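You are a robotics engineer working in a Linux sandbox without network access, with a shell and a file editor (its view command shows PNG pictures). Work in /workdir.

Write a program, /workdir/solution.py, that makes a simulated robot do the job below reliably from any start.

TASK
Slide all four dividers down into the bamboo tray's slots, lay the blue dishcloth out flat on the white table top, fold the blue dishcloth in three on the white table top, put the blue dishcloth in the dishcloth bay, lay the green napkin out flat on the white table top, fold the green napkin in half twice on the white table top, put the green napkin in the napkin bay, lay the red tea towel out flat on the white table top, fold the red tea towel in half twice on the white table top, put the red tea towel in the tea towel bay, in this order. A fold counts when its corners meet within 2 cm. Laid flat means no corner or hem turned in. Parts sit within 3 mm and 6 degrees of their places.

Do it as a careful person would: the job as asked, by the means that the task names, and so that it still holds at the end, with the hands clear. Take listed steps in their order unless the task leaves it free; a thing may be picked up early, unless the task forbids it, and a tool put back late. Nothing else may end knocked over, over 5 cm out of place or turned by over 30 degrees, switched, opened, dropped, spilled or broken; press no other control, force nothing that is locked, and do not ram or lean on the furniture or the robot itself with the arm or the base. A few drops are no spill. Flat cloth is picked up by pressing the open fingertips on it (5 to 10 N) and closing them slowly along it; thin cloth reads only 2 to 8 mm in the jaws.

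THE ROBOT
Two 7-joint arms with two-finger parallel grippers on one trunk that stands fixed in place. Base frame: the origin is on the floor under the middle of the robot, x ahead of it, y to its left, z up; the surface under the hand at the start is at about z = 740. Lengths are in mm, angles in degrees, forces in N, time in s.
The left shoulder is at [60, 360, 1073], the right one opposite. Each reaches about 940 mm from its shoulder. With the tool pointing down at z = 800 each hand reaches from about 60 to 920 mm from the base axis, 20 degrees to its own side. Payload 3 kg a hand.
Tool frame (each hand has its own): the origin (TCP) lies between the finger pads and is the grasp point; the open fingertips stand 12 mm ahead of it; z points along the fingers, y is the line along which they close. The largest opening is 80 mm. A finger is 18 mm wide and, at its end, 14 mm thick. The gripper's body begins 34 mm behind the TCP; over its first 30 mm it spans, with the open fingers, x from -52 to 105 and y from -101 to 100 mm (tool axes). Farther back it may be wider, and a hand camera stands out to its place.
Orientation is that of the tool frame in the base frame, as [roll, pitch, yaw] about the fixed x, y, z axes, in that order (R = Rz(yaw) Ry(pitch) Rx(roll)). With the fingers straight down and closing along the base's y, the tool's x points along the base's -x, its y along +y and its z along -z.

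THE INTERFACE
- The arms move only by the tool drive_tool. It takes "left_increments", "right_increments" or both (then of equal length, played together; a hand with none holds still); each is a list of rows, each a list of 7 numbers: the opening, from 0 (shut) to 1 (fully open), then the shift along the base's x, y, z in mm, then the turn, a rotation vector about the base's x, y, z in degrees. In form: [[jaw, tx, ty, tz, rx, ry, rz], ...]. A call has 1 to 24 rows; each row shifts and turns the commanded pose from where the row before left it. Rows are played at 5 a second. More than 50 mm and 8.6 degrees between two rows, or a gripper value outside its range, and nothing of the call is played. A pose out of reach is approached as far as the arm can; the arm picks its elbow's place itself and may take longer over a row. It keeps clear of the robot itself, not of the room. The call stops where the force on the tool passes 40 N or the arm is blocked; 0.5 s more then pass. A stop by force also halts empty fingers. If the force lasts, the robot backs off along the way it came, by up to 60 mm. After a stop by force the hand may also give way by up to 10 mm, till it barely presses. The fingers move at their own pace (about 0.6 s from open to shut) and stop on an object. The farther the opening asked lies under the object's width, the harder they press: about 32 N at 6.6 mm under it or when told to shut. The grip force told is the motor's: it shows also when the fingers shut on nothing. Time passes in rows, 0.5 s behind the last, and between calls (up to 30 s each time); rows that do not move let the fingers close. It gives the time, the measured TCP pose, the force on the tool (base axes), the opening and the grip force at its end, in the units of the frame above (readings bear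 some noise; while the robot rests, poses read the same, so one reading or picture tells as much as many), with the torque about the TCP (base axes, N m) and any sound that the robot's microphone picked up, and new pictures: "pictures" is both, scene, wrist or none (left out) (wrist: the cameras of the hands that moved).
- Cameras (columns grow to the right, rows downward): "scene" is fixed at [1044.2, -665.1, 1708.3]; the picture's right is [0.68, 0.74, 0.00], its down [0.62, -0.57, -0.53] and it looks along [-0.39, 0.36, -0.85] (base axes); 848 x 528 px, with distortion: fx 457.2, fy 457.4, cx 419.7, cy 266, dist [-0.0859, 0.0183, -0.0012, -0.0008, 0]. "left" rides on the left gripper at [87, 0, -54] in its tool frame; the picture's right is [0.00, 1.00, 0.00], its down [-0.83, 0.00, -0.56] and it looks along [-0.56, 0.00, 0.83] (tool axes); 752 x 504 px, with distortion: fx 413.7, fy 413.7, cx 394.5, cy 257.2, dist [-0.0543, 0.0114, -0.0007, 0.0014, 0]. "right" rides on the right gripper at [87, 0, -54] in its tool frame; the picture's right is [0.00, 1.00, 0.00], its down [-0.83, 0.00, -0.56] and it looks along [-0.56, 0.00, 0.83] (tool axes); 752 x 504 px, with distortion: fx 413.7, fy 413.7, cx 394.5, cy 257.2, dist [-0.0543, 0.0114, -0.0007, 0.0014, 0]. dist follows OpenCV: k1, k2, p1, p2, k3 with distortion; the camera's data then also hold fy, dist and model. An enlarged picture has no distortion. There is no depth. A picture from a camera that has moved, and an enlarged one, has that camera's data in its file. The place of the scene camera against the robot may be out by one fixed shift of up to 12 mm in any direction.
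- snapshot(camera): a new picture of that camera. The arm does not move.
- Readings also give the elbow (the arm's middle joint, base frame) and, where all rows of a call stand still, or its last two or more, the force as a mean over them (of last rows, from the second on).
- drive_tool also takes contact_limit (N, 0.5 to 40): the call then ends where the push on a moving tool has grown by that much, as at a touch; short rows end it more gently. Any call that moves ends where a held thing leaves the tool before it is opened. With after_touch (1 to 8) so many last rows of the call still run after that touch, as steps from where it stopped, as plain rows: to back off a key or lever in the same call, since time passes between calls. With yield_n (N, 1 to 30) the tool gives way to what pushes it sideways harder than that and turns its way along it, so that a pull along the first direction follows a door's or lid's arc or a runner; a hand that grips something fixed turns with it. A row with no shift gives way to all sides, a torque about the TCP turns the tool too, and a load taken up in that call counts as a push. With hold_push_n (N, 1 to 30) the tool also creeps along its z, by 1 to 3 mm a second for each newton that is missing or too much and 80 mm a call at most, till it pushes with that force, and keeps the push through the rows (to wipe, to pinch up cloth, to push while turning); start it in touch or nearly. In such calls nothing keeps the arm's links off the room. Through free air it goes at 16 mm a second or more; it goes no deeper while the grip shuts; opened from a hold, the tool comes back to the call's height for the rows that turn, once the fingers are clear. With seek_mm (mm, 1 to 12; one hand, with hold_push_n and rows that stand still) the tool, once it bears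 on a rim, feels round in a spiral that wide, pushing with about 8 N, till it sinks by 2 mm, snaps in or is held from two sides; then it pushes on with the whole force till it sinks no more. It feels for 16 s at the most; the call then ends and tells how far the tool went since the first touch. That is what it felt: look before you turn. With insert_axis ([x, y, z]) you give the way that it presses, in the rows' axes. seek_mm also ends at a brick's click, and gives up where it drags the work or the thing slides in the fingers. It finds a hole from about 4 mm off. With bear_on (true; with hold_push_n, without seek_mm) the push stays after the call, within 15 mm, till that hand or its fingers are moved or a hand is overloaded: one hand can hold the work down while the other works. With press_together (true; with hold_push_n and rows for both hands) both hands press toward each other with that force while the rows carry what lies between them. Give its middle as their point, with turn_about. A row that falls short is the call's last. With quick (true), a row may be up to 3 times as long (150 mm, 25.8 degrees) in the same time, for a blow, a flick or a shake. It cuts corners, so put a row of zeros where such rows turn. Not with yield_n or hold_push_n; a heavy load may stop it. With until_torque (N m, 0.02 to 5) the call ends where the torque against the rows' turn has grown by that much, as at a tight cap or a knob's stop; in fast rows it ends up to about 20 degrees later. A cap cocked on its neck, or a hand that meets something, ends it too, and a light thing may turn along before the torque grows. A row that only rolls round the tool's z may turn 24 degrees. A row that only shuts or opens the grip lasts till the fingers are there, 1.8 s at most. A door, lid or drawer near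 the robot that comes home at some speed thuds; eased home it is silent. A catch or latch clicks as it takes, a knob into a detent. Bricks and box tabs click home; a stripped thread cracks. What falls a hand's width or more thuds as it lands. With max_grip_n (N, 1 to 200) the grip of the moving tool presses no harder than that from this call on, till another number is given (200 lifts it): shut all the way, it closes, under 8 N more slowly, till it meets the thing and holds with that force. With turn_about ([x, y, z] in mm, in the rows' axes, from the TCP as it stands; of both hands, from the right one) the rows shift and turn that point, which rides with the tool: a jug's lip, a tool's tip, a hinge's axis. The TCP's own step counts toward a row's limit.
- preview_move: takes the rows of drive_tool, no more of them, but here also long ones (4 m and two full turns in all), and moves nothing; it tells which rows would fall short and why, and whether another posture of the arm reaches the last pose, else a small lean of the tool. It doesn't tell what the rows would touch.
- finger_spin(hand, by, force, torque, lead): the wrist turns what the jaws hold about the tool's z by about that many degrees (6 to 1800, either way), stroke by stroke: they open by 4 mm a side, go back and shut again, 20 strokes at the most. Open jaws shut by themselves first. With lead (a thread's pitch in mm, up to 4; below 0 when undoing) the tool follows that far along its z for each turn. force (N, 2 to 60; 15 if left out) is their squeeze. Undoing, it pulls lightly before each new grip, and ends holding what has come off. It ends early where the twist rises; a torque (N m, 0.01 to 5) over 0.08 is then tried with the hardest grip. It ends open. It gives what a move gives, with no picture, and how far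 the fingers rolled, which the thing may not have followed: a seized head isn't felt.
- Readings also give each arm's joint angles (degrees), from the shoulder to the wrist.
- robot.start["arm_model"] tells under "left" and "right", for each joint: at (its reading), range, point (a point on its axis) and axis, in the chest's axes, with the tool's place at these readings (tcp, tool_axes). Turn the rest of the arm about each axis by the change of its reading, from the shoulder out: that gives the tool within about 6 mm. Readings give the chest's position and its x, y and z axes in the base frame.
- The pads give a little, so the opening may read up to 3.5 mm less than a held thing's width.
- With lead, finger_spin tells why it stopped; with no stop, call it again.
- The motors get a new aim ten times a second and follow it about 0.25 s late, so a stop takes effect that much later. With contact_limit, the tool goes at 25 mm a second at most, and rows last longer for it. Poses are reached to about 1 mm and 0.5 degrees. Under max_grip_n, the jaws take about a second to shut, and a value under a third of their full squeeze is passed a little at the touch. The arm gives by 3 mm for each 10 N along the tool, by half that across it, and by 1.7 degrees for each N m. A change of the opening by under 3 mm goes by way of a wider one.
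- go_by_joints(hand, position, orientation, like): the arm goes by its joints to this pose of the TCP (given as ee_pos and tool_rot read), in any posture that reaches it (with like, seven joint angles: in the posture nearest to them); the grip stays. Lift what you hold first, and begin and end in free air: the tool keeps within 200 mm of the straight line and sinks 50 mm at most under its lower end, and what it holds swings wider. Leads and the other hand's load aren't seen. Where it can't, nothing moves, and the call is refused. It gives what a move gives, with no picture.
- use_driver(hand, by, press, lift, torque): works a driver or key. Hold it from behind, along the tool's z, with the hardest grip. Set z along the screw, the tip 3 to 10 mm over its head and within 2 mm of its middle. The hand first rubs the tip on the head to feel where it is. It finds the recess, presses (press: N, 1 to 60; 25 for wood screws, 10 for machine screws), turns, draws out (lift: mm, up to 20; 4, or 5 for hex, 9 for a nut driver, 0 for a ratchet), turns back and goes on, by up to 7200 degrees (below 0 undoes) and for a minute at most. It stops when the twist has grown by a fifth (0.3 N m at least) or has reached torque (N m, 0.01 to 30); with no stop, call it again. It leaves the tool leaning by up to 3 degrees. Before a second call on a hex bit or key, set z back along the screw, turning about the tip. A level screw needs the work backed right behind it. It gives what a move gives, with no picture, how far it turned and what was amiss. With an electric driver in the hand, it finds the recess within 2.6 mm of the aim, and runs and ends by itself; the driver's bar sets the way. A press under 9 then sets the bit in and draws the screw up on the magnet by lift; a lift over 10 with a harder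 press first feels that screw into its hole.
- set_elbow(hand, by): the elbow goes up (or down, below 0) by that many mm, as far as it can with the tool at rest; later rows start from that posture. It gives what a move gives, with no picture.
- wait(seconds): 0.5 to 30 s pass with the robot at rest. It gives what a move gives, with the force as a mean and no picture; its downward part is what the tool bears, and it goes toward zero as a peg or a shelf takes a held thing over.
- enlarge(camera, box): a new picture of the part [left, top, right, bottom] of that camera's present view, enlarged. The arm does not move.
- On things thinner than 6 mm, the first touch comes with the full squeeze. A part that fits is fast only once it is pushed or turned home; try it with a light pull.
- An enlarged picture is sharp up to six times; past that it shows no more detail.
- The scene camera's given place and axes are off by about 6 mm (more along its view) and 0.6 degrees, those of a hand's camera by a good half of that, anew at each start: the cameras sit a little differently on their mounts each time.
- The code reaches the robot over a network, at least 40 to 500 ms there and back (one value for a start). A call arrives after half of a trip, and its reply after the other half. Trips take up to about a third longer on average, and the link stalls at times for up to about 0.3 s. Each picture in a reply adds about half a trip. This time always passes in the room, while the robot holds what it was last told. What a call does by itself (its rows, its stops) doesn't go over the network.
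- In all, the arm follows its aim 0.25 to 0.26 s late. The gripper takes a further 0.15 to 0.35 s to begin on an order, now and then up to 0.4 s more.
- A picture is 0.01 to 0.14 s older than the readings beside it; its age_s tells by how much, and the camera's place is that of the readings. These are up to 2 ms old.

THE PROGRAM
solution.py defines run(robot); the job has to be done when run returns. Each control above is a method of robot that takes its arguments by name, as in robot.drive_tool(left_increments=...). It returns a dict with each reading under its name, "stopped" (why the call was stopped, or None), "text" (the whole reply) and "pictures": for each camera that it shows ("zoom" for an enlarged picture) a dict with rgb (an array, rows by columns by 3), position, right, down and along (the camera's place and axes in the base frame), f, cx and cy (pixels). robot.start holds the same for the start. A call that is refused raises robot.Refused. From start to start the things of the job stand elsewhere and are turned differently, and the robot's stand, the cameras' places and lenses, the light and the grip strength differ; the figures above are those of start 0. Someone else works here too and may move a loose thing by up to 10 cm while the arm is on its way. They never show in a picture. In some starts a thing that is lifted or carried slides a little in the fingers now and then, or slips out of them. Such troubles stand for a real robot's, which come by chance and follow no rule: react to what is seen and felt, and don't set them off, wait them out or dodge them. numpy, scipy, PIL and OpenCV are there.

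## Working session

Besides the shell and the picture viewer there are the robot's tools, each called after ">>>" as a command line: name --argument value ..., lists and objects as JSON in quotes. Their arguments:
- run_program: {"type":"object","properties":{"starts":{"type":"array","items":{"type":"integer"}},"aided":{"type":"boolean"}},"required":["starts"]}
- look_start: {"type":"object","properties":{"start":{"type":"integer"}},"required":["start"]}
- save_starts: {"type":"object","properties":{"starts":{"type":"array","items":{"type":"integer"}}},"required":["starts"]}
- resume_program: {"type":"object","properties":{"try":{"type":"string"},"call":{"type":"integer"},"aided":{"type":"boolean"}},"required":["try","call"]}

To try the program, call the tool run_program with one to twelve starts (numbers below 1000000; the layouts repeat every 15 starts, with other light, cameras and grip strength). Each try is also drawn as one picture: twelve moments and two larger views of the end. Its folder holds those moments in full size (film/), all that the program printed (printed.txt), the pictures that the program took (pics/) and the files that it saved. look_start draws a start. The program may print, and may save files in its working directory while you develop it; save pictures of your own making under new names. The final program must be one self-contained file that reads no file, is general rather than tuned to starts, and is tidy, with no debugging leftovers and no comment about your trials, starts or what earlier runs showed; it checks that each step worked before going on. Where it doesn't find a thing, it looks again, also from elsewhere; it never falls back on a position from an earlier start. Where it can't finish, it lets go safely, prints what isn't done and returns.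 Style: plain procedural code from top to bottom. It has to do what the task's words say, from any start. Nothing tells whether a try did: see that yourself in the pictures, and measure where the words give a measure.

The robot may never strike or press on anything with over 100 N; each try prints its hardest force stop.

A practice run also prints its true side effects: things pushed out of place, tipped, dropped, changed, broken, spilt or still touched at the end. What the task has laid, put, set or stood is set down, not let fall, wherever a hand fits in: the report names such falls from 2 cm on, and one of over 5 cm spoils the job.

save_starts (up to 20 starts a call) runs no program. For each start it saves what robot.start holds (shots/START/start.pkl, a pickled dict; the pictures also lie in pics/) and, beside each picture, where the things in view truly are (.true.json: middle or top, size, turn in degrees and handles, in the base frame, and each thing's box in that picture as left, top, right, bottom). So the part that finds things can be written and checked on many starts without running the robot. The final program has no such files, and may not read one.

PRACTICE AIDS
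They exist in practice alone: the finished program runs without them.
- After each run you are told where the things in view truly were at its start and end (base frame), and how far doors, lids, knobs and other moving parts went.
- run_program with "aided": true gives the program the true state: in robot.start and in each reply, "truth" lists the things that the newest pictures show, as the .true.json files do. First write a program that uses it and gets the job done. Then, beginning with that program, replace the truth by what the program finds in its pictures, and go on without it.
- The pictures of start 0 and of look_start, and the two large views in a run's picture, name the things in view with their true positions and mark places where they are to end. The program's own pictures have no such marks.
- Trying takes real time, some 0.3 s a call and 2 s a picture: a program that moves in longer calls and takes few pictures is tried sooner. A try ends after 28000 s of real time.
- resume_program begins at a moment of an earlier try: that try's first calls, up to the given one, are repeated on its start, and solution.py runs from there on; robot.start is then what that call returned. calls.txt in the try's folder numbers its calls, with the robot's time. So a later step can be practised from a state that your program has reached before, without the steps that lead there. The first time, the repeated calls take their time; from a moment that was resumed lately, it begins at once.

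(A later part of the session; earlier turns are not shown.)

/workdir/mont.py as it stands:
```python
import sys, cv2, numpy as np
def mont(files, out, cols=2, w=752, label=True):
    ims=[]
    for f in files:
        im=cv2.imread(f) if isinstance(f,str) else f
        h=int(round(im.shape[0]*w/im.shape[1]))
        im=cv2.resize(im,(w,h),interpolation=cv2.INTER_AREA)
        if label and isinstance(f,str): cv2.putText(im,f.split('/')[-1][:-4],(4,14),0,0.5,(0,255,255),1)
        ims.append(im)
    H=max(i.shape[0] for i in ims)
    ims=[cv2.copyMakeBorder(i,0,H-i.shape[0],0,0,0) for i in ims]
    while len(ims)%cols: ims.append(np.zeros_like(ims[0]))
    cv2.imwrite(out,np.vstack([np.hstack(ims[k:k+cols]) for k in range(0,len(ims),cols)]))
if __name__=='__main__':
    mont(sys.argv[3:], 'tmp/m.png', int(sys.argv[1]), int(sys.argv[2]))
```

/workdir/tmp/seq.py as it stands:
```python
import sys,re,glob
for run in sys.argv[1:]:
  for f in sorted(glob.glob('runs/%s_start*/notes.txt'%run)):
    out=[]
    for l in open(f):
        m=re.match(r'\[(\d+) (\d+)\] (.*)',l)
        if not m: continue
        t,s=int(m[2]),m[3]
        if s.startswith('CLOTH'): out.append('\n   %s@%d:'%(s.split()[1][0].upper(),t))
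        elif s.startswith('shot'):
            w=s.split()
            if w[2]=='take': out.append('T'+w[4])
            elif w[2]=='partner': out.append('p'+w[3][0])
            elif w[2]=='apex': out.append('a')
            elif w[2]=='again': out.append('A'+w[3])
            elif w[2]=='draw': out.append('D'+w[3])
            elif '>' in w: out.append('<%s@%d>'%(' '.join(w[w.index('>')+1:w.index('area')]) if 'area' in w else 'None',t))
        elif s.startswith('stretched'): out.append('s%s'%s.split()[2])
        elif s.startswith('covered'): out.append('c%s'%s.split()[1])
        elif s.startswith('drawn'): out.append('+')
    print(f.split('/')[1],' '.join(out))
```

View /workdir/tmp/m.png

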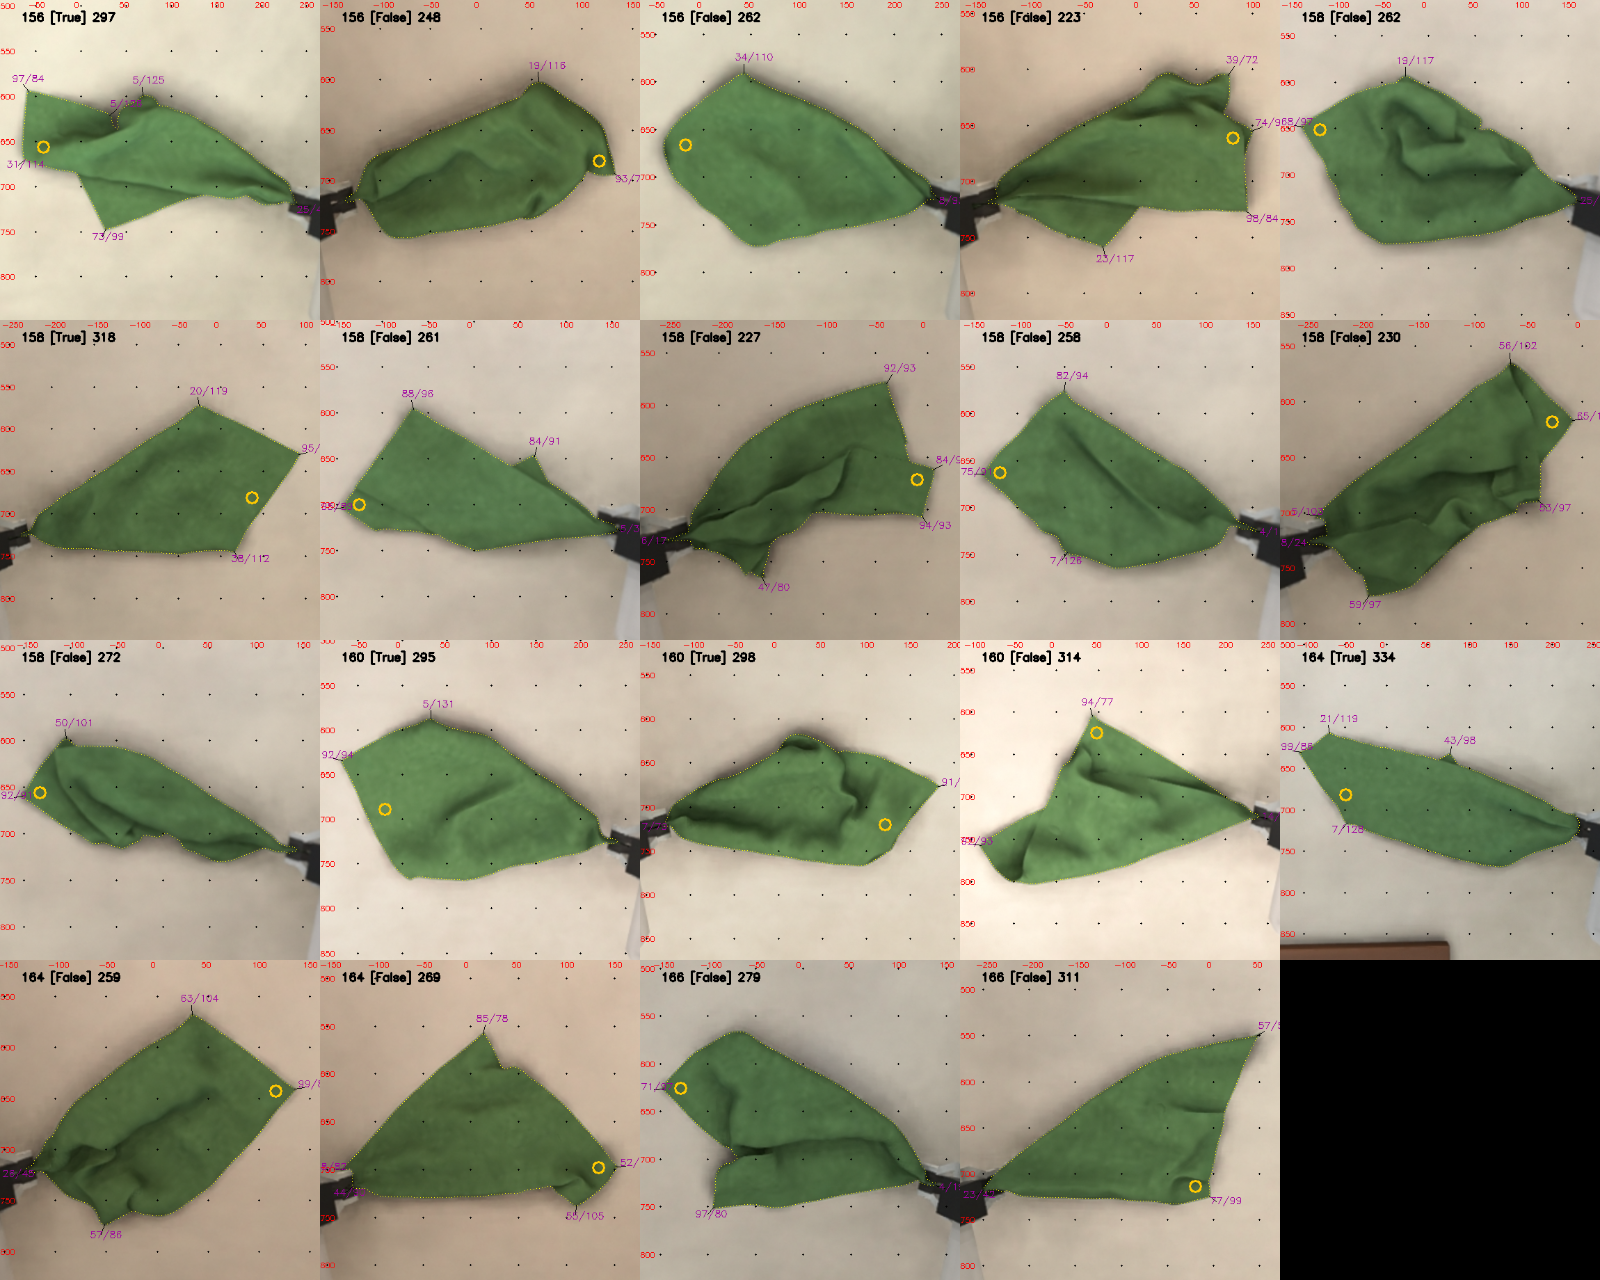

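```bash
cd /workdir && cp exp12.py solution.py && sed -n 12,60p solution.py; df -h /workdir | tail -1
```

```text
def watch(tag, half):
    if tag.startswith('ridge') or tag in ('shut', 'peeled', 'lifted', 'hung'): one_wrist(tag)
    plain_watch(tag, half)
def shot(tag, outline, corners=(), marks=(), fold=False):
    plain_shot(tag, outline, corners, marks, fold)
    if fold and outline is not None:
        if not tag.startswith('crumpled'):
            close_up(middle_of(outline), 0.62 * np.ptp(outline, axis=0).max() + 40, 't')
        if tag in ('folded once > crumpled', 'flat > crumpled', 'folded once > folded'): raise Done()
        state['robot'].cap = max(state['robot'].cap, min(state['robot'].now + 60, 680)) if not tag.endswith(('crumpled', 'bay', 'folded')) else state['robot'].cap
plain_fits = fits_size
def fits_size(outline, width, length, slack):
    return plain_fits(outline, width, length, 2.2 if length > 2 * width - 5 else slack)
def run(robot):
    robot = dev.Logged(robot); begin(robot)
    k = state['k'] = int(os.getcwd().split('start')[-1])
    names = list(CLOTHS); order = [names[1 + k % 2], names[2 - k % 2]]
    state['watched'] = (); state['close ups'] = True
    state['lift'], state['tilt'] = ((60, 30), (48, 24))[k // 2 % 2]
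    try:
        survey(); state['home'] = state['tray'].copy()
        dev.dump_dividers(globals())
        calibrate_left_camera()
        dev.bin_cloth(globals(), names[0])
        clear_work_area(names[1:])
        robot.cap = 560
        for j, name in enumerate(order):
            if robot.now > 450 and j: break
            note('CLOTH', name)
            try:
                note('RESULT', name, put_away(name))
            except Done:
                if robot.now < 430: dev.drop_cloth(globals(), name)
                else: break
    except dev.Cap:
        note('CAPPED')
    except Exception:
        note(traceback.format_exc())
/dev/vda        252G  2.9G   79G   4% /
```

>>> run_program --starts '[168,169,170,171,172,173,174,175,176,177,178,179]' --aided true

```text
start 168: the program ran to its end; ended at 561 s after 230 calls; force stops 3, the hardest at 40 N; side effects: wl napkin is still touched; picture: runs/038_start168/film.png
truly, at the start (base frame, mm): tray divider middle [541.0, -120.0, 760.0], turned -78.0 degrees; tray divider middle [614.0, -92.0, 760.0], turned -92.0 degrees; tray divider middle [669.0, -19.0, 760.0], turned 87.0 degrees; tray divider middle [838.0, -93.0, 760.0], turned -64.0 degrees; blue dishcloth middle [570.0, 202.0, 756.0]; white table top top [820.0, -100.0, 740.0], turned -90.0 degrees; dishcloth bay top [575.0, -455.0, 745.0], turned -90.0 degrees; green napkin middle [791.0, 194.0, 757.0]; napkin bay top [725.0, -455.0, 745.0], turned -90.0 degrees; red tea towel middle [697.0, 456.0, 760.0]; tea towel bay top [902.0, -455.0, 745.0], turned -90.0 degrees
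truly, at the end (base frame, mm): tray divider middle [560.0, -676.0, 752.0], turned -180.0 degrees; tray divider middle [551.0, -734.0, 746.0], turned -172.0 degrees; tray divider middle [577.0, -634.0, 746.0], turned 0.0 degrees; tray divider middle [590.0, -653.0, 773.0], turned -179.0 degrees; blue dishcloth middle [570.0, -712.0, 786.0]; white table top top [820.0, -100.0, 740.0], turned -90.0 degrees; dishcloth bay top [576.0, -455.0, 745.0], turned -90.0 degrees; green napkin middle [615.0, 306.0, 1015.0]; napkin bay top [726.0, -455.0, 745.0], turned -90.0 degrees; red tea towel middle [697.0, 456.0, 760.0]; tea towel bay top [902.0, -455.0, 745.0], turned -90.0 degrees

start 169: the program ran to its end; ended at 588 s after 257 calls; force stops 4, the hardest at 40 N; side effects: wl towel on the floor; picture: runs/038_start169/film.png
truly, at the start (base frame, mm): tray divider middle [543.0, -125.0, 760.0], turned 101.0 degrees; tray divider middle [653.0, -8.0, 760.0], turned -85.0 degrees; tray divider middle [880.0, -132.0, 760.0], turned 75.0 degrees; tray divider middle [764.0, -117.0, 760.0], turned -99.0 degrees; blue dishcloth middle [558.0, 220.0, 754.0]; white table top top [820.0, -100.0, 740.0], turned -90.0 degrees; dishcloth bay top [575.0, -455.0, 745.0], turned -90.0 degrees; green napkin middle [827.0, 188.0, 755.0]; napkin bay top [725.0, -455.0, 745.0], turned -90.0 degrees; red tea towel middle [676.0, 466.0, 760.0]; tea towel bay top [902.0, -455.0, 745.0], turned -90.0 degrees
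truly, at the end (base frame, mm): tray divider middle [556.0, -683.0, 746.0], turned 0.0 degrees; tray divider middle [573.0, -650.0, 753.0], turned 180.0 degrees; tray divider middle [578.0, -685.0, 765.0], turned 0.0 degrees; tray divider middle [592.0, -633.0, 759.0], turned 180.0 degrees; blue dishcloth middle [563.0, -728.0, 773.0]; white table top top [820.0, -100.0, 740.0], turned -90.0 degrees; dishcloth bay top [576.0, -454.0, 745.0], turned -90.0 degrees; green napkin middle [702.0, 52.0, 751.0]; napkin bay top [726.0, -455.0, 745.0], turned -90.0 degrees; red tea towel middle [417.0, 119.0, 16.0]; tea towel bay top [902.0, -455.0, 745.0], turned -90.0 degrees; bamboo drawer tray middle [752.0, -455.0, 763.0], turned -90.0 degrees

start 170: the program ran to its end; ended at 583 s after 239 calls; force stops 1, the hardest at 40 N; side effects: wl napkin on the floor; picture: runs/038_start170/film.png
truly, at the start (base frame, mm): tray divider middle [511.0, -106.0, 760.0], turned -91.0 degrees; tray divider middle [818.0, -99.0, 760.0], turned 80.0 degrees; tray divider middle [674.0, -126.0, 760.0], turned -80.0 degrees; tray divider middle [758.0, -97.0, 760.0], turned -88.0 degrees; blue dishcloth middle [561.0, 207.0, 754.0]; white table top top [820.0, -100.0, 740.0], turned -90.0 degrees; dishcloth bay top [575.0, -455.0, 745.0], turned -90.0 degrees; green napkin middle [839.0, 221.0, 756.0]; napkin bay top [725.0, -455.0, 745.0], turned -90.0 degrees; red tea towel middle [704.0, 440.0, 760.0]; tea towel bay top [902.0, -455.0, 745.0], turned -90.0 degrees; bamboo drawer tray middle [752.0, -455.0, 763.0], turned -90.0 degrees
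truly, at the end (base frame, mm): tray divider middle [552.0, -681.0, 746.0], turned 178.0 degrees; tray divider middle [574.0, -636.0, 778.0], turned -1.0 degrees; tray divider middle [580.0, -620.0, 761.0], turned 180.0 degrees; tray divider middle [588.0, -651.0, 754.0], turned -179.0 degrees; blue dishcloth middle [565.0, -734.0, 765.0]; white table top top [820.0, -100.0, 740.0], turned -90.0 degrees; dishcloth bay top [576.0, -455.0, 745.0], turned -90.0 degrees; green napkin middle [327.0, 110.0, 11.0]; napkin bay top [726.0, -455.0, 745.0], turned -90.0 degrees; red tea towel middle [674.0, 34.0, 750.0]; tea towel bay top [902.0, -455.0, 745.0], turned -90.0 degrees; bamboo drawer tray middle [752.0, -455.0, 763.0], turned -90.0 degrees

start 171: the program ran to its end; ended at 529 s after 226 calls; force stops 7, the hardest at 40 N; side effects: none; picture: runs/038_start171/film.png
truly, at the start (base frame, mm): tray divider middle [546.0, -111.0, 760.0], turned -90.0 degrees; tray divider middle [592.0, -90.0, 760.0], turned -86.0 degrees; tray divider middle [672.0, -117.0, 760.0], turned 106.0 degrees; tray divider middle [787.0, -122.0, 760.0], turned 94.0 degrees; blue dishcloth middle [570.0, 202.0, 756.0]; white table top top [820.0, -100.0, 740.0], turned -90.0 degrees; dishcloth bay top [575.0, -455.0, 745.0], turned -90.0 degrees; green napkin middle [791.0, 194.0, 757.0]; napkin bay top [725.0, -455.0, 745.0], turned -90.0 degrees; red tea towel middle [682.0, 435.0, 761.0]; tea towel bay top [902.0, -455.0, 745.0], turned -90.0 degrees; bamboo drawer tray middle [752.0, -455.0, 763.0], turned -90.0 degrees
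truly, at the end (base frame, mm): tray divider middle [552.0, -650.0, 760.0], turned -180.0 degrees; tray divider middle [563.0, -775.0, 746.0], turned 178.0 degrees; tray divider middle [579.0, -692.0, 746.0], turned 7.0 degrees; tray divider middle [595.0, -632.0, 761.0], turned -1.0 degrees; blue dishcloth middle [564.0, -712.0, 783.0]; white table top top [820.0, -100.0, 740.0], turned -90.0 degrees; dishcloth bay top [576.0, -455.0, 745.0], turned -90.0 degrees; green napkin middle [881.0, 398.0, 757.0]; napkin bay top [726.0, -455.0, 745.0], turned -90.0 degrees; red tea towel middle [670.0, 37.0, 748.0]; tea towel bay top [902.0, -455.0, 745.0], turned -90.0 degrees; bamboo drawer tray middle [752.0, -455.0, 763.0], turned -90.0 degrees

start 172: the program ran to its end; ended at 561 s after 191 calls; force stops 0; side effects: none; picture: runs/038_start172/film.png
truly, at the start (base frame, mm): tray divider middle [542.0, -163.0, 760.0], turned -100.0 degrees; tray divider middle [637.0, -81.0, 760.0], turned -93.0 degrees; tray divider middle [835.0, -141.0, 760.0], turned -89.0 degrees; tray divider middle [715.0, -115.0, 760.0], turned -91.0 degrees; blue dishcloth middle [554.0, 134.0, 755.0]; white table top top [820.0, -150.0, 740.0], turned -90.0 degrees; dishcloth bay top [575.0, -505.0, 745.0], turned -90.0 degrees; green napkin middle [803.0, 166.0, 759.0]; napkin bay top [725.0, -505.0, 745.0], turned -90.0 degrees; red tea towel middle [648.0, 387.0, 761.0]; tea towel bay top [902.0, -505.0, 745.0], turned -90.0 degrees; bamboo drawer tray middle [752.0, -505.0, 763.0], turned -90.0 degrees
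truly, at the end (base frame, mm): tray divider middle [559.0, -718.0, 760.0], turned 177.0 degrees; tray divider middle [578.0, -747.0, 746.0], turned 177.0 degrees; tray divider middle [560.0, -703.0, 787.0], turned -179.0 degrees; tray divider middle [590.0, -681.0, 760.0], turned 173.0 degrees; blue dishcloth middle [559.0, -780.0, 775.0]; white table top top [820.0, -150.0, 740.0], turned -90.0 degrees; dishcloth bay top [576.0, -505.0, 745.0], turned -90.0 degrees; green napkin middle [619.0, 36.0, 742.0]; napkin bay top [726.0, -505.0, 745.0], turned -90.0 degrees; red tea towel middle [648.0, 387.0, 761.0]; tea towel bay top [902.0, -505.0, 745.0], turned -90.0 degrees

start 173: the program ran to its end; ended at 561 s after 239 calls; force stops 0; side effects: wl divider2 on the floor; wl towel is still touched; picture: runs/038_start173/film.png
truly, at the start (base frame, mm): tray divider middle [537.0, -195.0, 760.0], turned -102.0 degrees; tray divider middle [627.0, -202.0, 760.0], turned -96.0 degrees; tray divider middle [675.0, -210.0, 760.0], turned -90.0 degrees; tray divider middle [869.0, -225.0, 760.0], turned -109.0 degrees; blue dishcloth middle [570.0, 102.0, 756.0]; white table top top [820.0, -200.0, 740.0], turned -90.0 degrees; dishcloth bay top [575.0, -555.0, 745.0], turned -90.0 degrees; green napkin middle [791.0, 94.0, 757.0]; napkin bay top [725.0, -555.0, 745.0], turned -90.0 degrees; red tea towel middle [736.0, 334.0, 761.0]; tea towel bay top [902.0, -555.0, 745.0], turned -90.0 degrees; bamboo drawer tray middle [752.0, -555.0, 763.0], turned -90.0 degrees
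truly, at the end (base frame, mm): tray divider middle [563.0, -749.0, 760.0], turned 178.0 degrees; tray divider middle [556.0, -809.0, 746.0], turned 165.0 degrees; tray divider middle [587.0, -786.0, 756.0], turned 179.0 degrees; blue dishcloth middle [567.0, -806.0, 786.0]; white table top top [820.0, -200.0, 740.0], turned -90.0 degrees; dishcloth bay top [575.0, -555.0, 745.0], turned -90.0 degrees; green napkin middle [883.0, 295.0, 758.0]; napkin bay top [725.0, -555.0, 745.0], turned -90.0 degrees; red tea towel middle [608.0, -40.0, 743.0]; tea towel bay top [902.0, -555.0, 745.0], turned -90.0 degrees; bamboo drawer tray middle [752.0, -555.0, 763.0], turned -90.0 degrees

start 174: the program ran to its end; ended at 519 s after 204 calls; force stops 0; side effects: none; picture: runs/038_start174/film.png
truly, at the start (base frame, mm): tray divider middle [658.0, -6.0, 760.0], turned 97.0 degrees; tray divider middle [600.0, -85.0, 760.0], turned -89.0 degrees; tray divider middle [865.0, -127.0, 760.0], turned 106.0 degrees; tray divider middle [730.0, -85.0, 760.0], turned -93.0 degrees; blue dishcloth middle [555.0, 194.0, 754.0]; white table top top [820.0, -100.0, 740.0], turned -90.0 degrees; dishcloth bay top [575.0, -455.0, 745.0], turned -90.0 degrees; green napkin middle [791.0, 194.0, 757.0]; napkin bay top [725.0, -455.0, 745.0], turned -90.0 degrees; red tea towel middle [705.0, 430.0, 760.0]; tea towel bay top [902.0, -455.0, 745.0], turned -90.0 degrees; bamboo drawer tray middle [752.0, -455.0, 763.0], turned -90.0 degrees
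truly, at the end (base frame, mm): tray divider middle [557.0, -652.0, 765.0], turned 3.0 degrees; tray divider middle [572.0, -635.0, 746.0], turned 180.0 degrees; tray divider middle [586.0, -684.0, 758.0], turned 3.0 degrees; tray divider middle [597.0, -686.0, 746.0], turned 176.0 degrees; blue dishcloth middle [555.0, -711.0, 779.0]; white table top top [820.0, -100.0, 740.0], turned -90.0 degrees; dishcloth bay top [576.0, -455.0, 745.0], turned -90.0 degrees; green napkin middle [704.0, 48.0, 749.0]; napkin bay top [726.0, -455.0, 745.0], turned -90.0 degrees; red tea towel middle [705.0, 430.0, 760.0]; tea towel bay top [902.0, -455.0, 745.0], turned -90.0 degrees

start 175: the program ran to its end; ended at 537 s after 217 calls; force stops 2, the hardest at 40 N; side effects: wl towel on the floor; picture: runs/038_start175/film.png
truly, at the start (base frame, mm): tray divider middle [531.0, -115.0, 760.0], turned 73.0 degrees; tray divider middle [626.0, -103.0, 760.0], turned -93.0 degrees; tray divider middle [681.0, -104.0, 760.0], turned -89.0 degrees; tray divider middle [745.0, -119.0, 760.0], turned 98.0 degrees; blue dishcloth middle [570.0, 202.0, 756.0]; white table top top [820.0, -100.0, 740.0], turned -90.0 degrees; dishcloth bay top [575.0, -455.0, 745.0], turned -90.0 degrees; green napkin middle [803.0, 169.0, 753.0]; napkin bay top [725.0, -455.0, 745.0], turned -90.0 degrees; red tea towel middle [734.0, 408.0, 758.0]; tea towel bay top [902.0, -455.0, 745.0], turned -90.0 degrees; bamboo drawer tray middle [752.0, -455.0, 763.0], turned -90.0 degrees
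truly, at the end (base frame, mm): tray divider middle [572.0, -685.0, 746.0], turned 3.0 degrees; tray divider middle [552.0, -645.0, 746.0], turned -177.0 degrees; tray divider middle [578.0, -673.0, 758.0], turned -179.0 degrees; tray divider middle [585.0, -638.0, 772.0], turned 3.0 degrees; blue dishcloth middle [557.0, -711.0, 777.0]; white table top top [820.0, -100.0, 740.0], turned -90.0 degrees; dishcloth bay top [575.0, -454.0, 745.0], turned -90.0 degrees; green napkin middle [683.0, 51.0, 748.0]; napkin bay top [725.0, -454.0, 745.0], turned -90.0 degrees; red tea towel middle [374.0, 86.0, 14.0]; tea towel bay top [902.0, -455.0, 745.0], turned -90.0 degrees; bamboo drawer tray middle [752.0, -455.0, 763.0], turned -90.0 degrees

start 176: the program ran to its end; ended at 563 s after 234 calls; force stops 5, the hardest at 40 N; side effects: wl napkin on the floor; wl towel is still touched; picture: runs/038_start176/film.png
truly, at the start (base frame, mm): tray divider middle [757.0, -124.0, 760.0], turned -69.0 degrees; tray divider middle [559.0, -124.0, 760.0], turned 106.0 degrees; tray divider middle [675.0, -110.0, 760.0], turned -90.0 degrees; tray divider middle [643.0, -96.0, 760.0], turned -91.0 degrees; blue dishcloth middle [570.0, 202.0, 756.0]; white table top top [820.0, -100.0, 740.0], turned -90.0 degrees; dishcloth bay top [575.0, -455.0, 745.0], turned -90.0 degrees; green napkin middle [791.0, 194.0, 757.0]; napkin bay top [725.0, -455.0, 745.0], turned -90.0 degrees; red tea towel middle [743.0, 432.0, 761.0]; tea towel bay top [902.0, -455.0, 745.0], turned -90.0 degrees; bamboo drawer tray middle [752.0, -455.0, 763.0], turned -90.0 degrees
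truly, at the end (base frame, mm): tray divider middle [567.0, -629.0, 760.0], turned 178.0 degrees; tray divider middle [574.0, -655.0, 760.0], turned 0.0 degrees; tray divider middle [761.0, -125.0, 746.0], turned -111.0 degrees; tray divider middle [639.0, -96.0, 746.0], turned -95.0 degrees; blue dishcloth middle [574.0, -702.0, 779.0]; white table top top [820.0, -100.0, 740.0], turned -90.0 degrees; dishcloth bay top [576.0, -455.0, 745.0], turned -90.0 degrees; green napkin middle [307.0, 150.0, 17.0]; napkin bay top [726.0, -455.0, 745.0], turned -90.0 degrees; red tea towel middle [660.0, 122.0, 755.0]; tea towel bay top [902.0, -455.0, 745.0], turned -90.0 degrees

start 177: the program ran to its end; ended at 561 s after 220 calls; force stops 3, the hardest at 40 N; side effects: none; picture: runs/038_start177/film.png
truly, at the start (base frame, mm): tray divider middle [561.0, -186.0, 760.0], turned -83.0 degrees; tray divider middle [617.0, -148.0, 760.0], turned -91.0 degrees; tray divider middle [664.0, -155.0, 760.0], turned -95.0 degrees; tray divider middle [851.0, -221.0, 760.0], turned -108.0 degrees; blue dishcloth middle [554.0, 93.0, 755.0]; white table top top [820.0, -200.0, 740.0], turned -90.0 degrees; dishcloth bay top [575.0, -555.0, 745.0], turned -90.0 degrees; green napkin middle [811.0, 87.0, 756.0]; napkin bay top [725.0, -555.0, 745.0], turned -90.0 degrees; red tea towel middle [661.0, 354.0, 760.0]; tea towel bay top [902.0, -555.0, 745.0], turned -90.0 degrees; bamboo drawer tray middle [752.0, -555.0, 763.0], turned -90.0 degrees
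truly, at the end (base frame, mm): tray divider middle [552.0, -778.0, 746.0], turned 179.0 degrees; tray divider middle [550.0, -730.0, 789.0], turned 179.0 degrees; tray divider middle [576.0, -735.0, 760.0], turned 176.0 degrees; tray divider middle [584.0, -775.0, 772.0], turned 177.0 degrees; blue dishcloth middle [562.0, -812.0, 786.0]; white table top top [820.0, -200.0, 740.0], turned -90.0 degrees; dishcloth bay top [576.0, -555.0, 745.0], turned -90.0 degrees; green napkin middle [903.0, 303.0, 761.0]; napkin bay top [726.0, -555.0, 745.0], turned -90.0 degrees; red tea towel middle [585.0, -71.0, 737.0]; tea towel bay top [902.0, -555.0, 745.0], turned -90.0 degrees; bamboo drawer tray middle [752.0, -555.0, 763.0], turned -90.0 degrees

start 178: the program ran to its end; ended at 592 s after 227 calls; force stops 6, the hardest at 40 N; side effects: wl divider2 on the floor; picture: runs/038_start178/film.png
truly, at the start (base frame, mm): tray divider middle [510.0, -120.0, 760.0], turned -90.0 degrees; tray divider middle [598.0, -109.0, 760.0], turned 68.0 degrees; tray divider middle [475.0, -126.0, 760.0], turned -92.0 degrees; tray divider middle [700.0, -131.0, 760.0], turned -91.0 degrees; blue dishcloth middle [585.0, 197.0, 755.0]; white table top top [820.0, -100.0, 740.0], turned -90.0 degrees; dishcloth bay top [575.0, -455.0, 745.0], turned -90.0 degrees; green napkin middle [835.0, 185.0, 758.0]; napkin bay top [725.0, -455.0, 745.0], turned -90.0 degrees; red tea towel middle [695.0, 436.0, 759.0]; tea towel bay top [902.0, -455.0, 745.0], turned -90.0 degrees; bamboo drawer tray middle [752.0, -455.0, 763.0], turned -90.0 degrees
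truly, at the end (base frame, mm): tray divider middle [594.0, -135.0, 746.0], turned -117.0 degrees; tray divider middle [568.0, -678.0, 746.0], turned -3.0 degrees; tray divider middle [601.0, -640.0, 752.0], turned 177.0 degrees; blue dishcloth middle [567.0, -706.0, 775.0]; white table top top [820.0, -100.0, 740.0], turned -90.0 degrees; dishcloth bay top [576.0, -455.0, 745.0], turned -90.0 degrees; green napkin middle [678.0, 49.0, 746.0]; napkin bay top [726.0, -455.0, 745.0], turned -90.0 degrees; red tea towel middle [696.0, 435.0, 759.0]; tea towel bay top [902.0, -455.0, 745.0], turned -90.0 degrees; bamboo drawer tray middle [752.0, -455.0, 763.0], turned -90.0 degrees

start 179: the program ran to its end; ended at 562 s after 213 calls; force stops 4, the hardest at 40 N; side effects: wl towel on the floor; wl napkin is still touched; picture: runs/038_start179/film.png
truly, at the start (base frame, mm): tray divider middle [502.0, -123.0, 760.0], turned -88.0 degrees; tray divider middle [639.0, -80.0, 760.0], turned -67.0 degrees; tray divider middle [867.0, -73.0, 760.0], turned -89.0 degrees; tray divider middle [770.0, -101.0, 760.0], turned -83.0 degrees; blue dishcloth middle [570.0, 202.0, 756.0]; white table top top [820.0, -100.0, 740.0], turned -90.0 degrees; dishcloth bay top [575.0, -455.0, 745.0], turned -90.0 degrees; green napkin middle [816.0, 187.0, 756.0]; napkin bay top [725.0, -455.0, 745.0], turned -90.0 degrees; red tea towel middle [675.0, 426.0, 759.0]; tea towel bay top [902.0, -455.0, 745.0], turned -90.0 degrees; bamboo drawer tray middle [752.0, -455.0, 763.0], turned -90.0 degrees
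truly, at the end (base frame, mm): tray divider middle [567.0, -651.0, 760.0], turned -180.0 degrees; tray divider middle [562.0, -738.0, 746.0], turned -180.0 degrees; tray divider middle [579.0, -686.0, 758.0], turned -179.0 degrees; tray divider middle [592.0, -682.0, 746.0], turned -178.0 degrees; blue dishcloth middle [568.0, -709.0, 784.0]; white table top top [820.0, -100.0, 740.0], turned -90.0 degrees; green napkin middle [709.0, 39.0, 972.0]; napkin bay top [725.0, -455.0, 745.0], turned -90.0 degrees; red tea towel middle [336.0, 126.0, 18.0]; tea towel bay top [902.0, -455.0, 745.0], turned -90.0 degrees
```

```bash
cd /workdir; python3 tmp/seq.py 038; grep -E "ridge|> |Traceback" runs/038_start*/notes.txt | grep -v "crumpled > flat" | cut -c15-200 | sed 's#/notes.txt##'; F=$(grep -E "shot [0-9]+ folded once >" runs/038_start*/notes.txt | sed -E 's#(runs/038_start[0-9]+)/notes.txt.* shot ([0-9]+) .*#\1 \2#' | while read d n; do printf "%s/f%02d.png %s/f%02d.png " $d $((n-1)) $d $n; done); python3 mont.py 6 300 $F
```

```text
038_start168 
   G@100: T0.26 pF s319 a s181 c1.0 D0.66 + A0.83 s198 c1.0 D0.67 + A0.89 s186 c1.0 D0.70 + T0.91 s221 c0.94 D0.65 + A0.87 s180 c1.0 D0.68 + A0.90 s195 c1.0 D0.62 + T0.85 s231 c1.0 D0.79 + T1.01 pF s199 c0.71
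038_start169 
   R@89: T0.18 pF s286 c0.2 pT s435 a s290 c1.0 D0.76 + <flat@238> <folded once@266> <crumpled@307> 
   G@334: T0.21 pF s306 a pF s305 a s181 c0.99 D0.66 + A0.91 s206 c1.0 D0.71 + <flat@520> <folded once@543> <crumpled@587>
038_start170 
   G@96: T0.25 pF s324 a s192 c1.0 D0.73 + A0.94 s216 c1.0 D0.75 + <flat@255> <folded once@277> <folded@317> 
   R@343: T0.19 pF s392 a s338 c0.99 D0.76 + A0.97 s345 c1.0 D0.75 + <flat@508> <folded once@532> <crumpled@582>
038_start171 
   R@96: T0.21 pF s427 a s198 c0.97 D0.80 D0.79 T0.79 pF s435 a s300 c0.32 pF s432 a s337 c0.97 D0.76 + A0.93 s345 c1.0 D0.72 + A0.98 s353 c1.0 D0.77 + <flat@454> <folded once@483> <crumpled@529>
038_start172 
   G@116: T0.22 pB s291 a pB s296 a pB s292 a pB s290 a T0.58 pF pB s290 a s204 c0.99 D0.71 + A0.91 s165 c1.0 D0.76 + A0.93
038_start173 
   R@89: T0.20 pF s364 c0.19 pT pT s404 a s298 c0.42 pT s407 a s300 c1.0 D0.83 + T1.02 s336 c0.92 D0.69 + A0.95 s318 c1.0 D0.70 + A0.92 s315 c1.0 D0.71 + T0.93 s301 c1.0 D0.75 + A0.91 s325 c1.0 D0.78 + T1.03
038_start174 
   G@107: T0.19 pF s294 a s219 c1.0 D0.64 + A0.83 s224 c0.92 D0.70 + A0.93 s224 c0.98 D0.72 + T0.96 s224 c1.0 D0.75 + T0.99 s190 c1.0 D0.72 + <flat@424> <folded once@450> <folded once@470> <crumpled@518>
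038_start175 
   R@95: T0.20 pF s301 c0.1 pT s433 a s296 c1.0 D0.79 + <flat@245> <folded once@269> <folded@321> 
   G@353: T0.23 pF s312 a s206 c1.0 D0.73 + <flat@460> <folded once@483> <crumpled@536>
038_start176 
   G@132: T0.23 pF s306 a a a a pF s309 a s194 c1.0 D0.68 + <flat@335> <crumpled@351> 
   R@371: T0.24 pF s431 a a s308 c1.0 D0.75 + D0.99 + D0.99 + T1.04 pF
038_start177 
   R@104: T0.20 pF s432 a s340 c0.93 D0.71 + A0.97 s347 c0.91 D0.59 + T1.02 s332 c1.0 D0.74 + T1.01 s327 c1.0 D0.78 + T1.01 pF s383 a pF s386 a pF s434 a s211 c1.0 D0.82
038_start178 
   G@124: T0.22 pB pB s283 a pB s290 a pB s294 a pB s285 a T0.61 pF pB s262 a a s172 c1.0 D0.72 + <flat@514> <folded once@542> <crumpled@591>
038_start179 
   R@100: T0.18 pF s436 a s296 c1.0 D0.73 + <flat@207> <folded once@230> <crumpled@284> 
   G@317: T0.23 pF s241 c0.6 pT s247 pF s243 c0.23 pT s191 c0.66 pF
169:[107 266] shot 8 flat > folded once area 47538 at [659.   56.4] [383.  127.5 368.4 129.9] [ 9.6 14.8]
169:[121 287] ridge 60 [2.0, 3.6] [-0.1  0.7 59.9] [ 0.1  2.  10.8] None
169:[129 307] shot 9 folded once > crumpled area 26733 at [653.7  41.5] [229.4 134.4 174.9 150.8] [25.7 37.7]
169:[234 543] shot 19 flat > folded once area 31421 at [642.8  55.6] [124.6 255.8 123.  252.3] [5.5 4.4]
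169:[248 568] ridge 60 [2.8, 2.7] [ 0.8 -1.4 60.7] [-0.5  1.   9.2] None
169:[256 587] shot 20 folded once > crumpled area 13308 at [702.8  57.3] [130.  127.9 125.5  92.5] [8.  6.5]
170:[109 277] shot 9 flat > folded once area 30774 at [640.5  55.2] [249.2 122.2 249.5 123.5] [5.2 1.4]
170:[123 298] ridge 48 [3.0, 3.0] [-1.3  0.9 48.4] [ 2.5  1.9 10.1] None
170:[131 317] shot 10 folded once > folded area 15254 at [696.1  49.1] [130.2 119.7 125.8 117.8] [5.5 2.2]
170:[216 532] shot 18 flat > folded once area 47658 at [663.4  55.1] [129.3 370.6 128.7 371.3] [5.  7.9]
170:[230 562] ridge 48 [3.5, 4.7] [ 0.8  0.6 48.1] [ 2.6 -1.3  9.7] None
170:[238 582] shot 19 folded once > crumpled area 21928 at [671.8  38.3] [186.9 110.6 179.4 127.4] [19.3 10.8]
171:[202 483] shot 18 flat > folded once area 48961 at [664.9  60.1] [133.1 373.9 129.4 377.2] [10.3 10. ]
171:[217 509] ridge 48 [3.9, 4.6] [-0.1 -0.4 48. ] [0.5 1.  7.8] None
171:[225 529] shot 19 folded once > crumpled area 25796 at [672.   36.9] [193.6 125.9 188.2 148.7] [ 8.6 12.2]
174:[173 450] shot 15 flat > folded once area 29992 at [640.3  59.5] [120.6 249.8 119.8 250.1] [5.7 5.2]
174:[181 470] shot 16 folded once > folded once area 30103 at [633.1  55.7] [125.8 249.2 121.2 240.8] [5.7 5.6]
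174:[195 498] ridge 48 [3.1, 3.0] [-1.6  0.8 48.4] [-3.   0.5 10.4] None
174:[203 518] shot 17 folded once > crumpled area 15714 at [698.9  54.6] [146.3 109.6 124.5 133.2] [15.9 15.2]
175:[108 269] shot 8 flat > folded once area 47491 at [664.7  56.2] [372.8 125.7 370.7 130.7] [4.4 5.9]
175:[122 300] ridge 48 [3.7, 4.7] [-0.2 -0.2 46.8] [ 0.4  0.2 10.2] None
175:[130 321] shot 9 folded once > folded area 24274 at [670.3  43.2] [186.9 127.5 186.2 136.7] [ 8.4 12. ]
175:[194 483] shot 15 flat > folded once area 29722 at [649.5  55.4] [253.1 110.8 251.3 123.8] [8.3 8.9]
175:[208 517] ridge 48 [2.1, 3.0] [-1.1 -0.4 47.3] [ 0.2 -1.8  8.9] None
175:[216 536] shot 16 folded once > crumpled area 17067 at [682.4  50.3] [170.  122.9 117.4 128.5] [19.2 23.8]
176:[146 351] shot 12 flat > crumpled area 60884 at [608.2  68.6] [241.5 244.6 253.5 248.4] [7.3 8.5]
178:[203 542] shot 19 flat > folded once area 31554 at [640.4  56.8] [124.6 253.5 127.7 251.8] [ 9.7 14. ]
178:[217 570] ridge 48 [4.6, 3.4] [-0.6 -0.  48.2] [ 0.7 -0.4  8.8] None
178:[226 591] shot 20 folded once > crumpled area 16153 at [679.2  50.9] [129.1 111.  130.8 146.2] [ 8.1 12.8]
179:[88 230] shot 7 flat > folded once area 48286 at [665.1  51.4] [123.4 376.3 135.7 371.2] [6.1 5.3]
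179:[102 263] ridge 48 [3.8, 4.4] [ 1.   0.2 48.6] [-0.2  1.2 11.4] None
179:[110 284] shot 8 folded once > crumpled area 24340 at [674.9  42.4] [199.3 127.3 181.6 131.7] [7.3 9.6]
```

View /workdir/tmp/m.png

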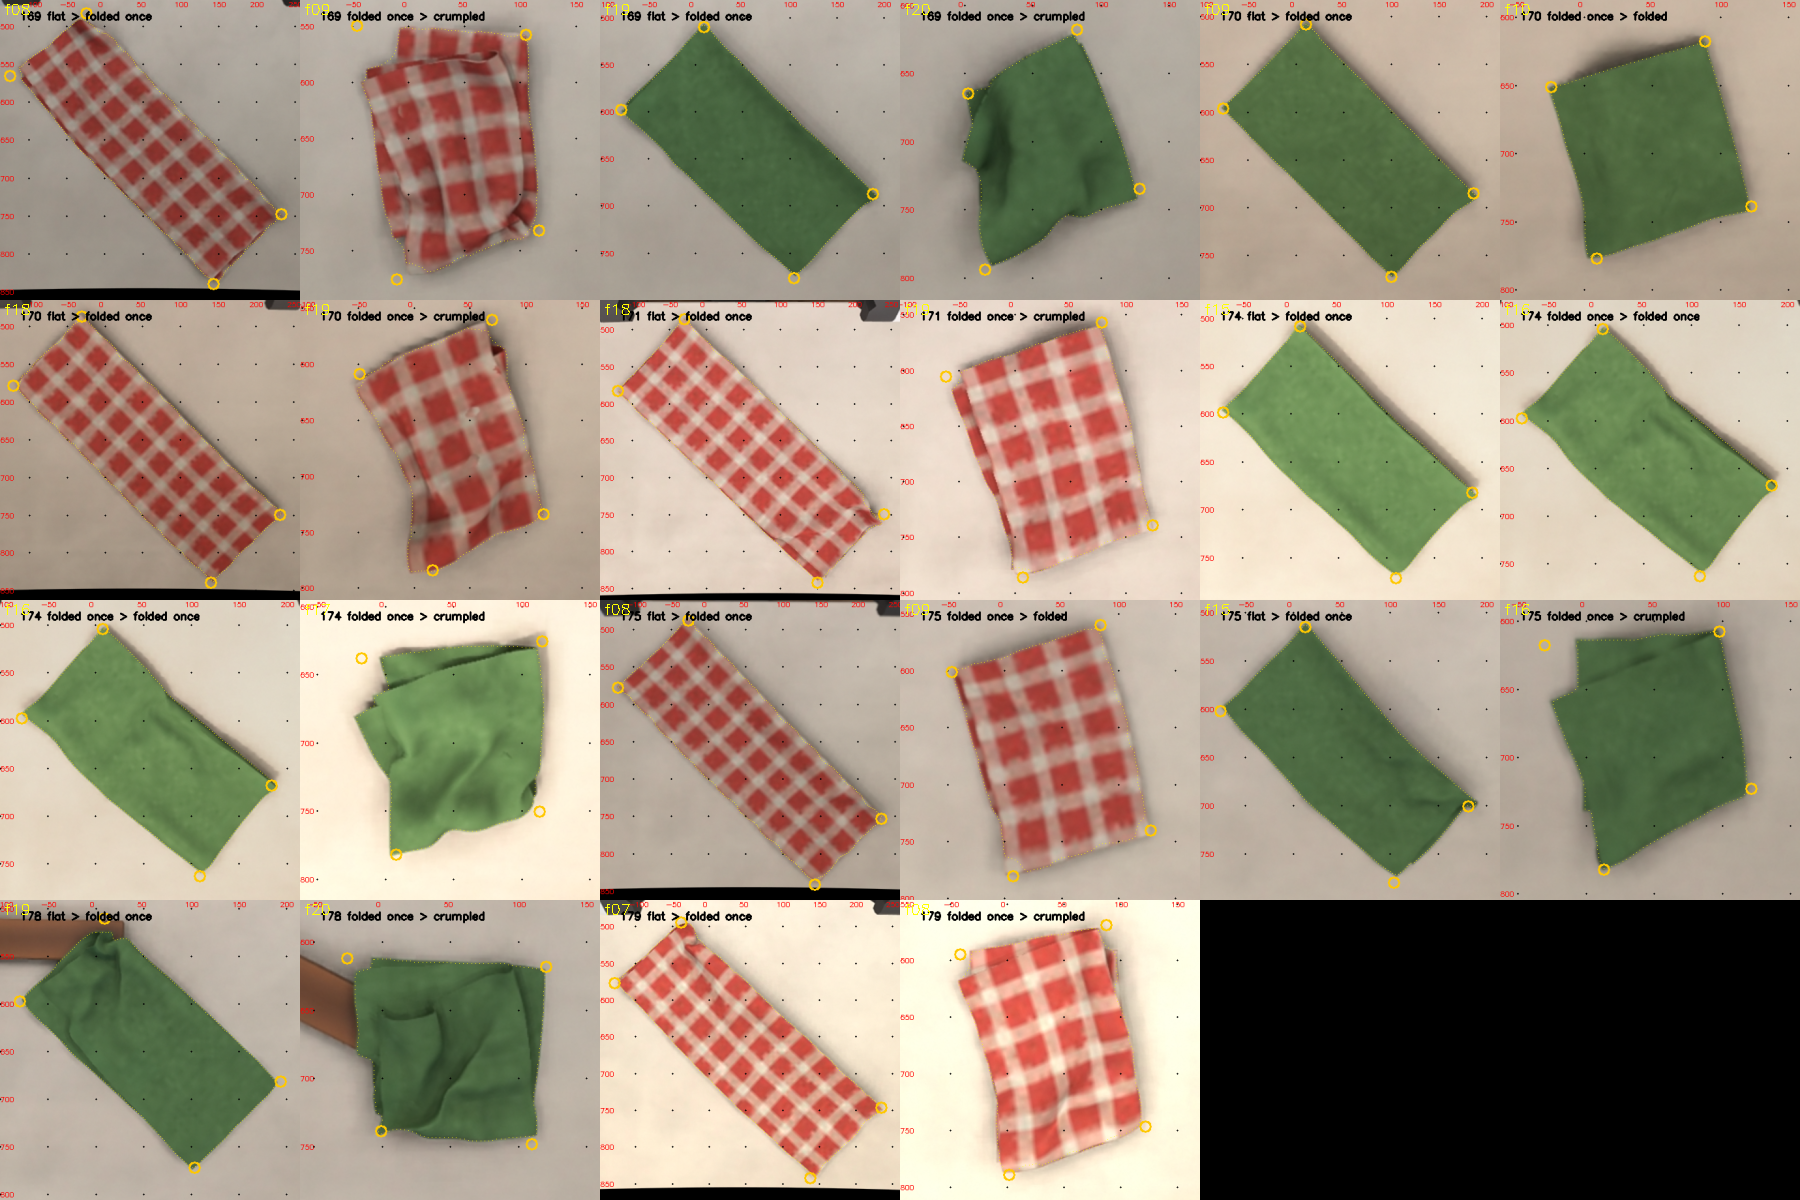

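```bash
cd /workdir && F=""; for d in runs/038_start*; do for b in 0 6; do if [ -f $d/w$(printf %02d $((b+6))).png ]; then for i in 4 5 6; do F="$F $d/w$(printf %02d $((b+i))).png"; done; fi; done; done; python3 - $F <<'E'
import sys,cv2,numpy as np
ims=[cv2.resize(cv2.imread(f),(330,266),interpolation=cv2.INTER_AREA) for f in sys.argv[1:]]
while len(ims)%6: ims.append(ims[0]*0)
cv2.imwrite('tmp/m.png',np.vstack([np.hstack(ims[i:i+6]) for i in range(0,len(ims),6)]))
E
```

```text
(no output)
```

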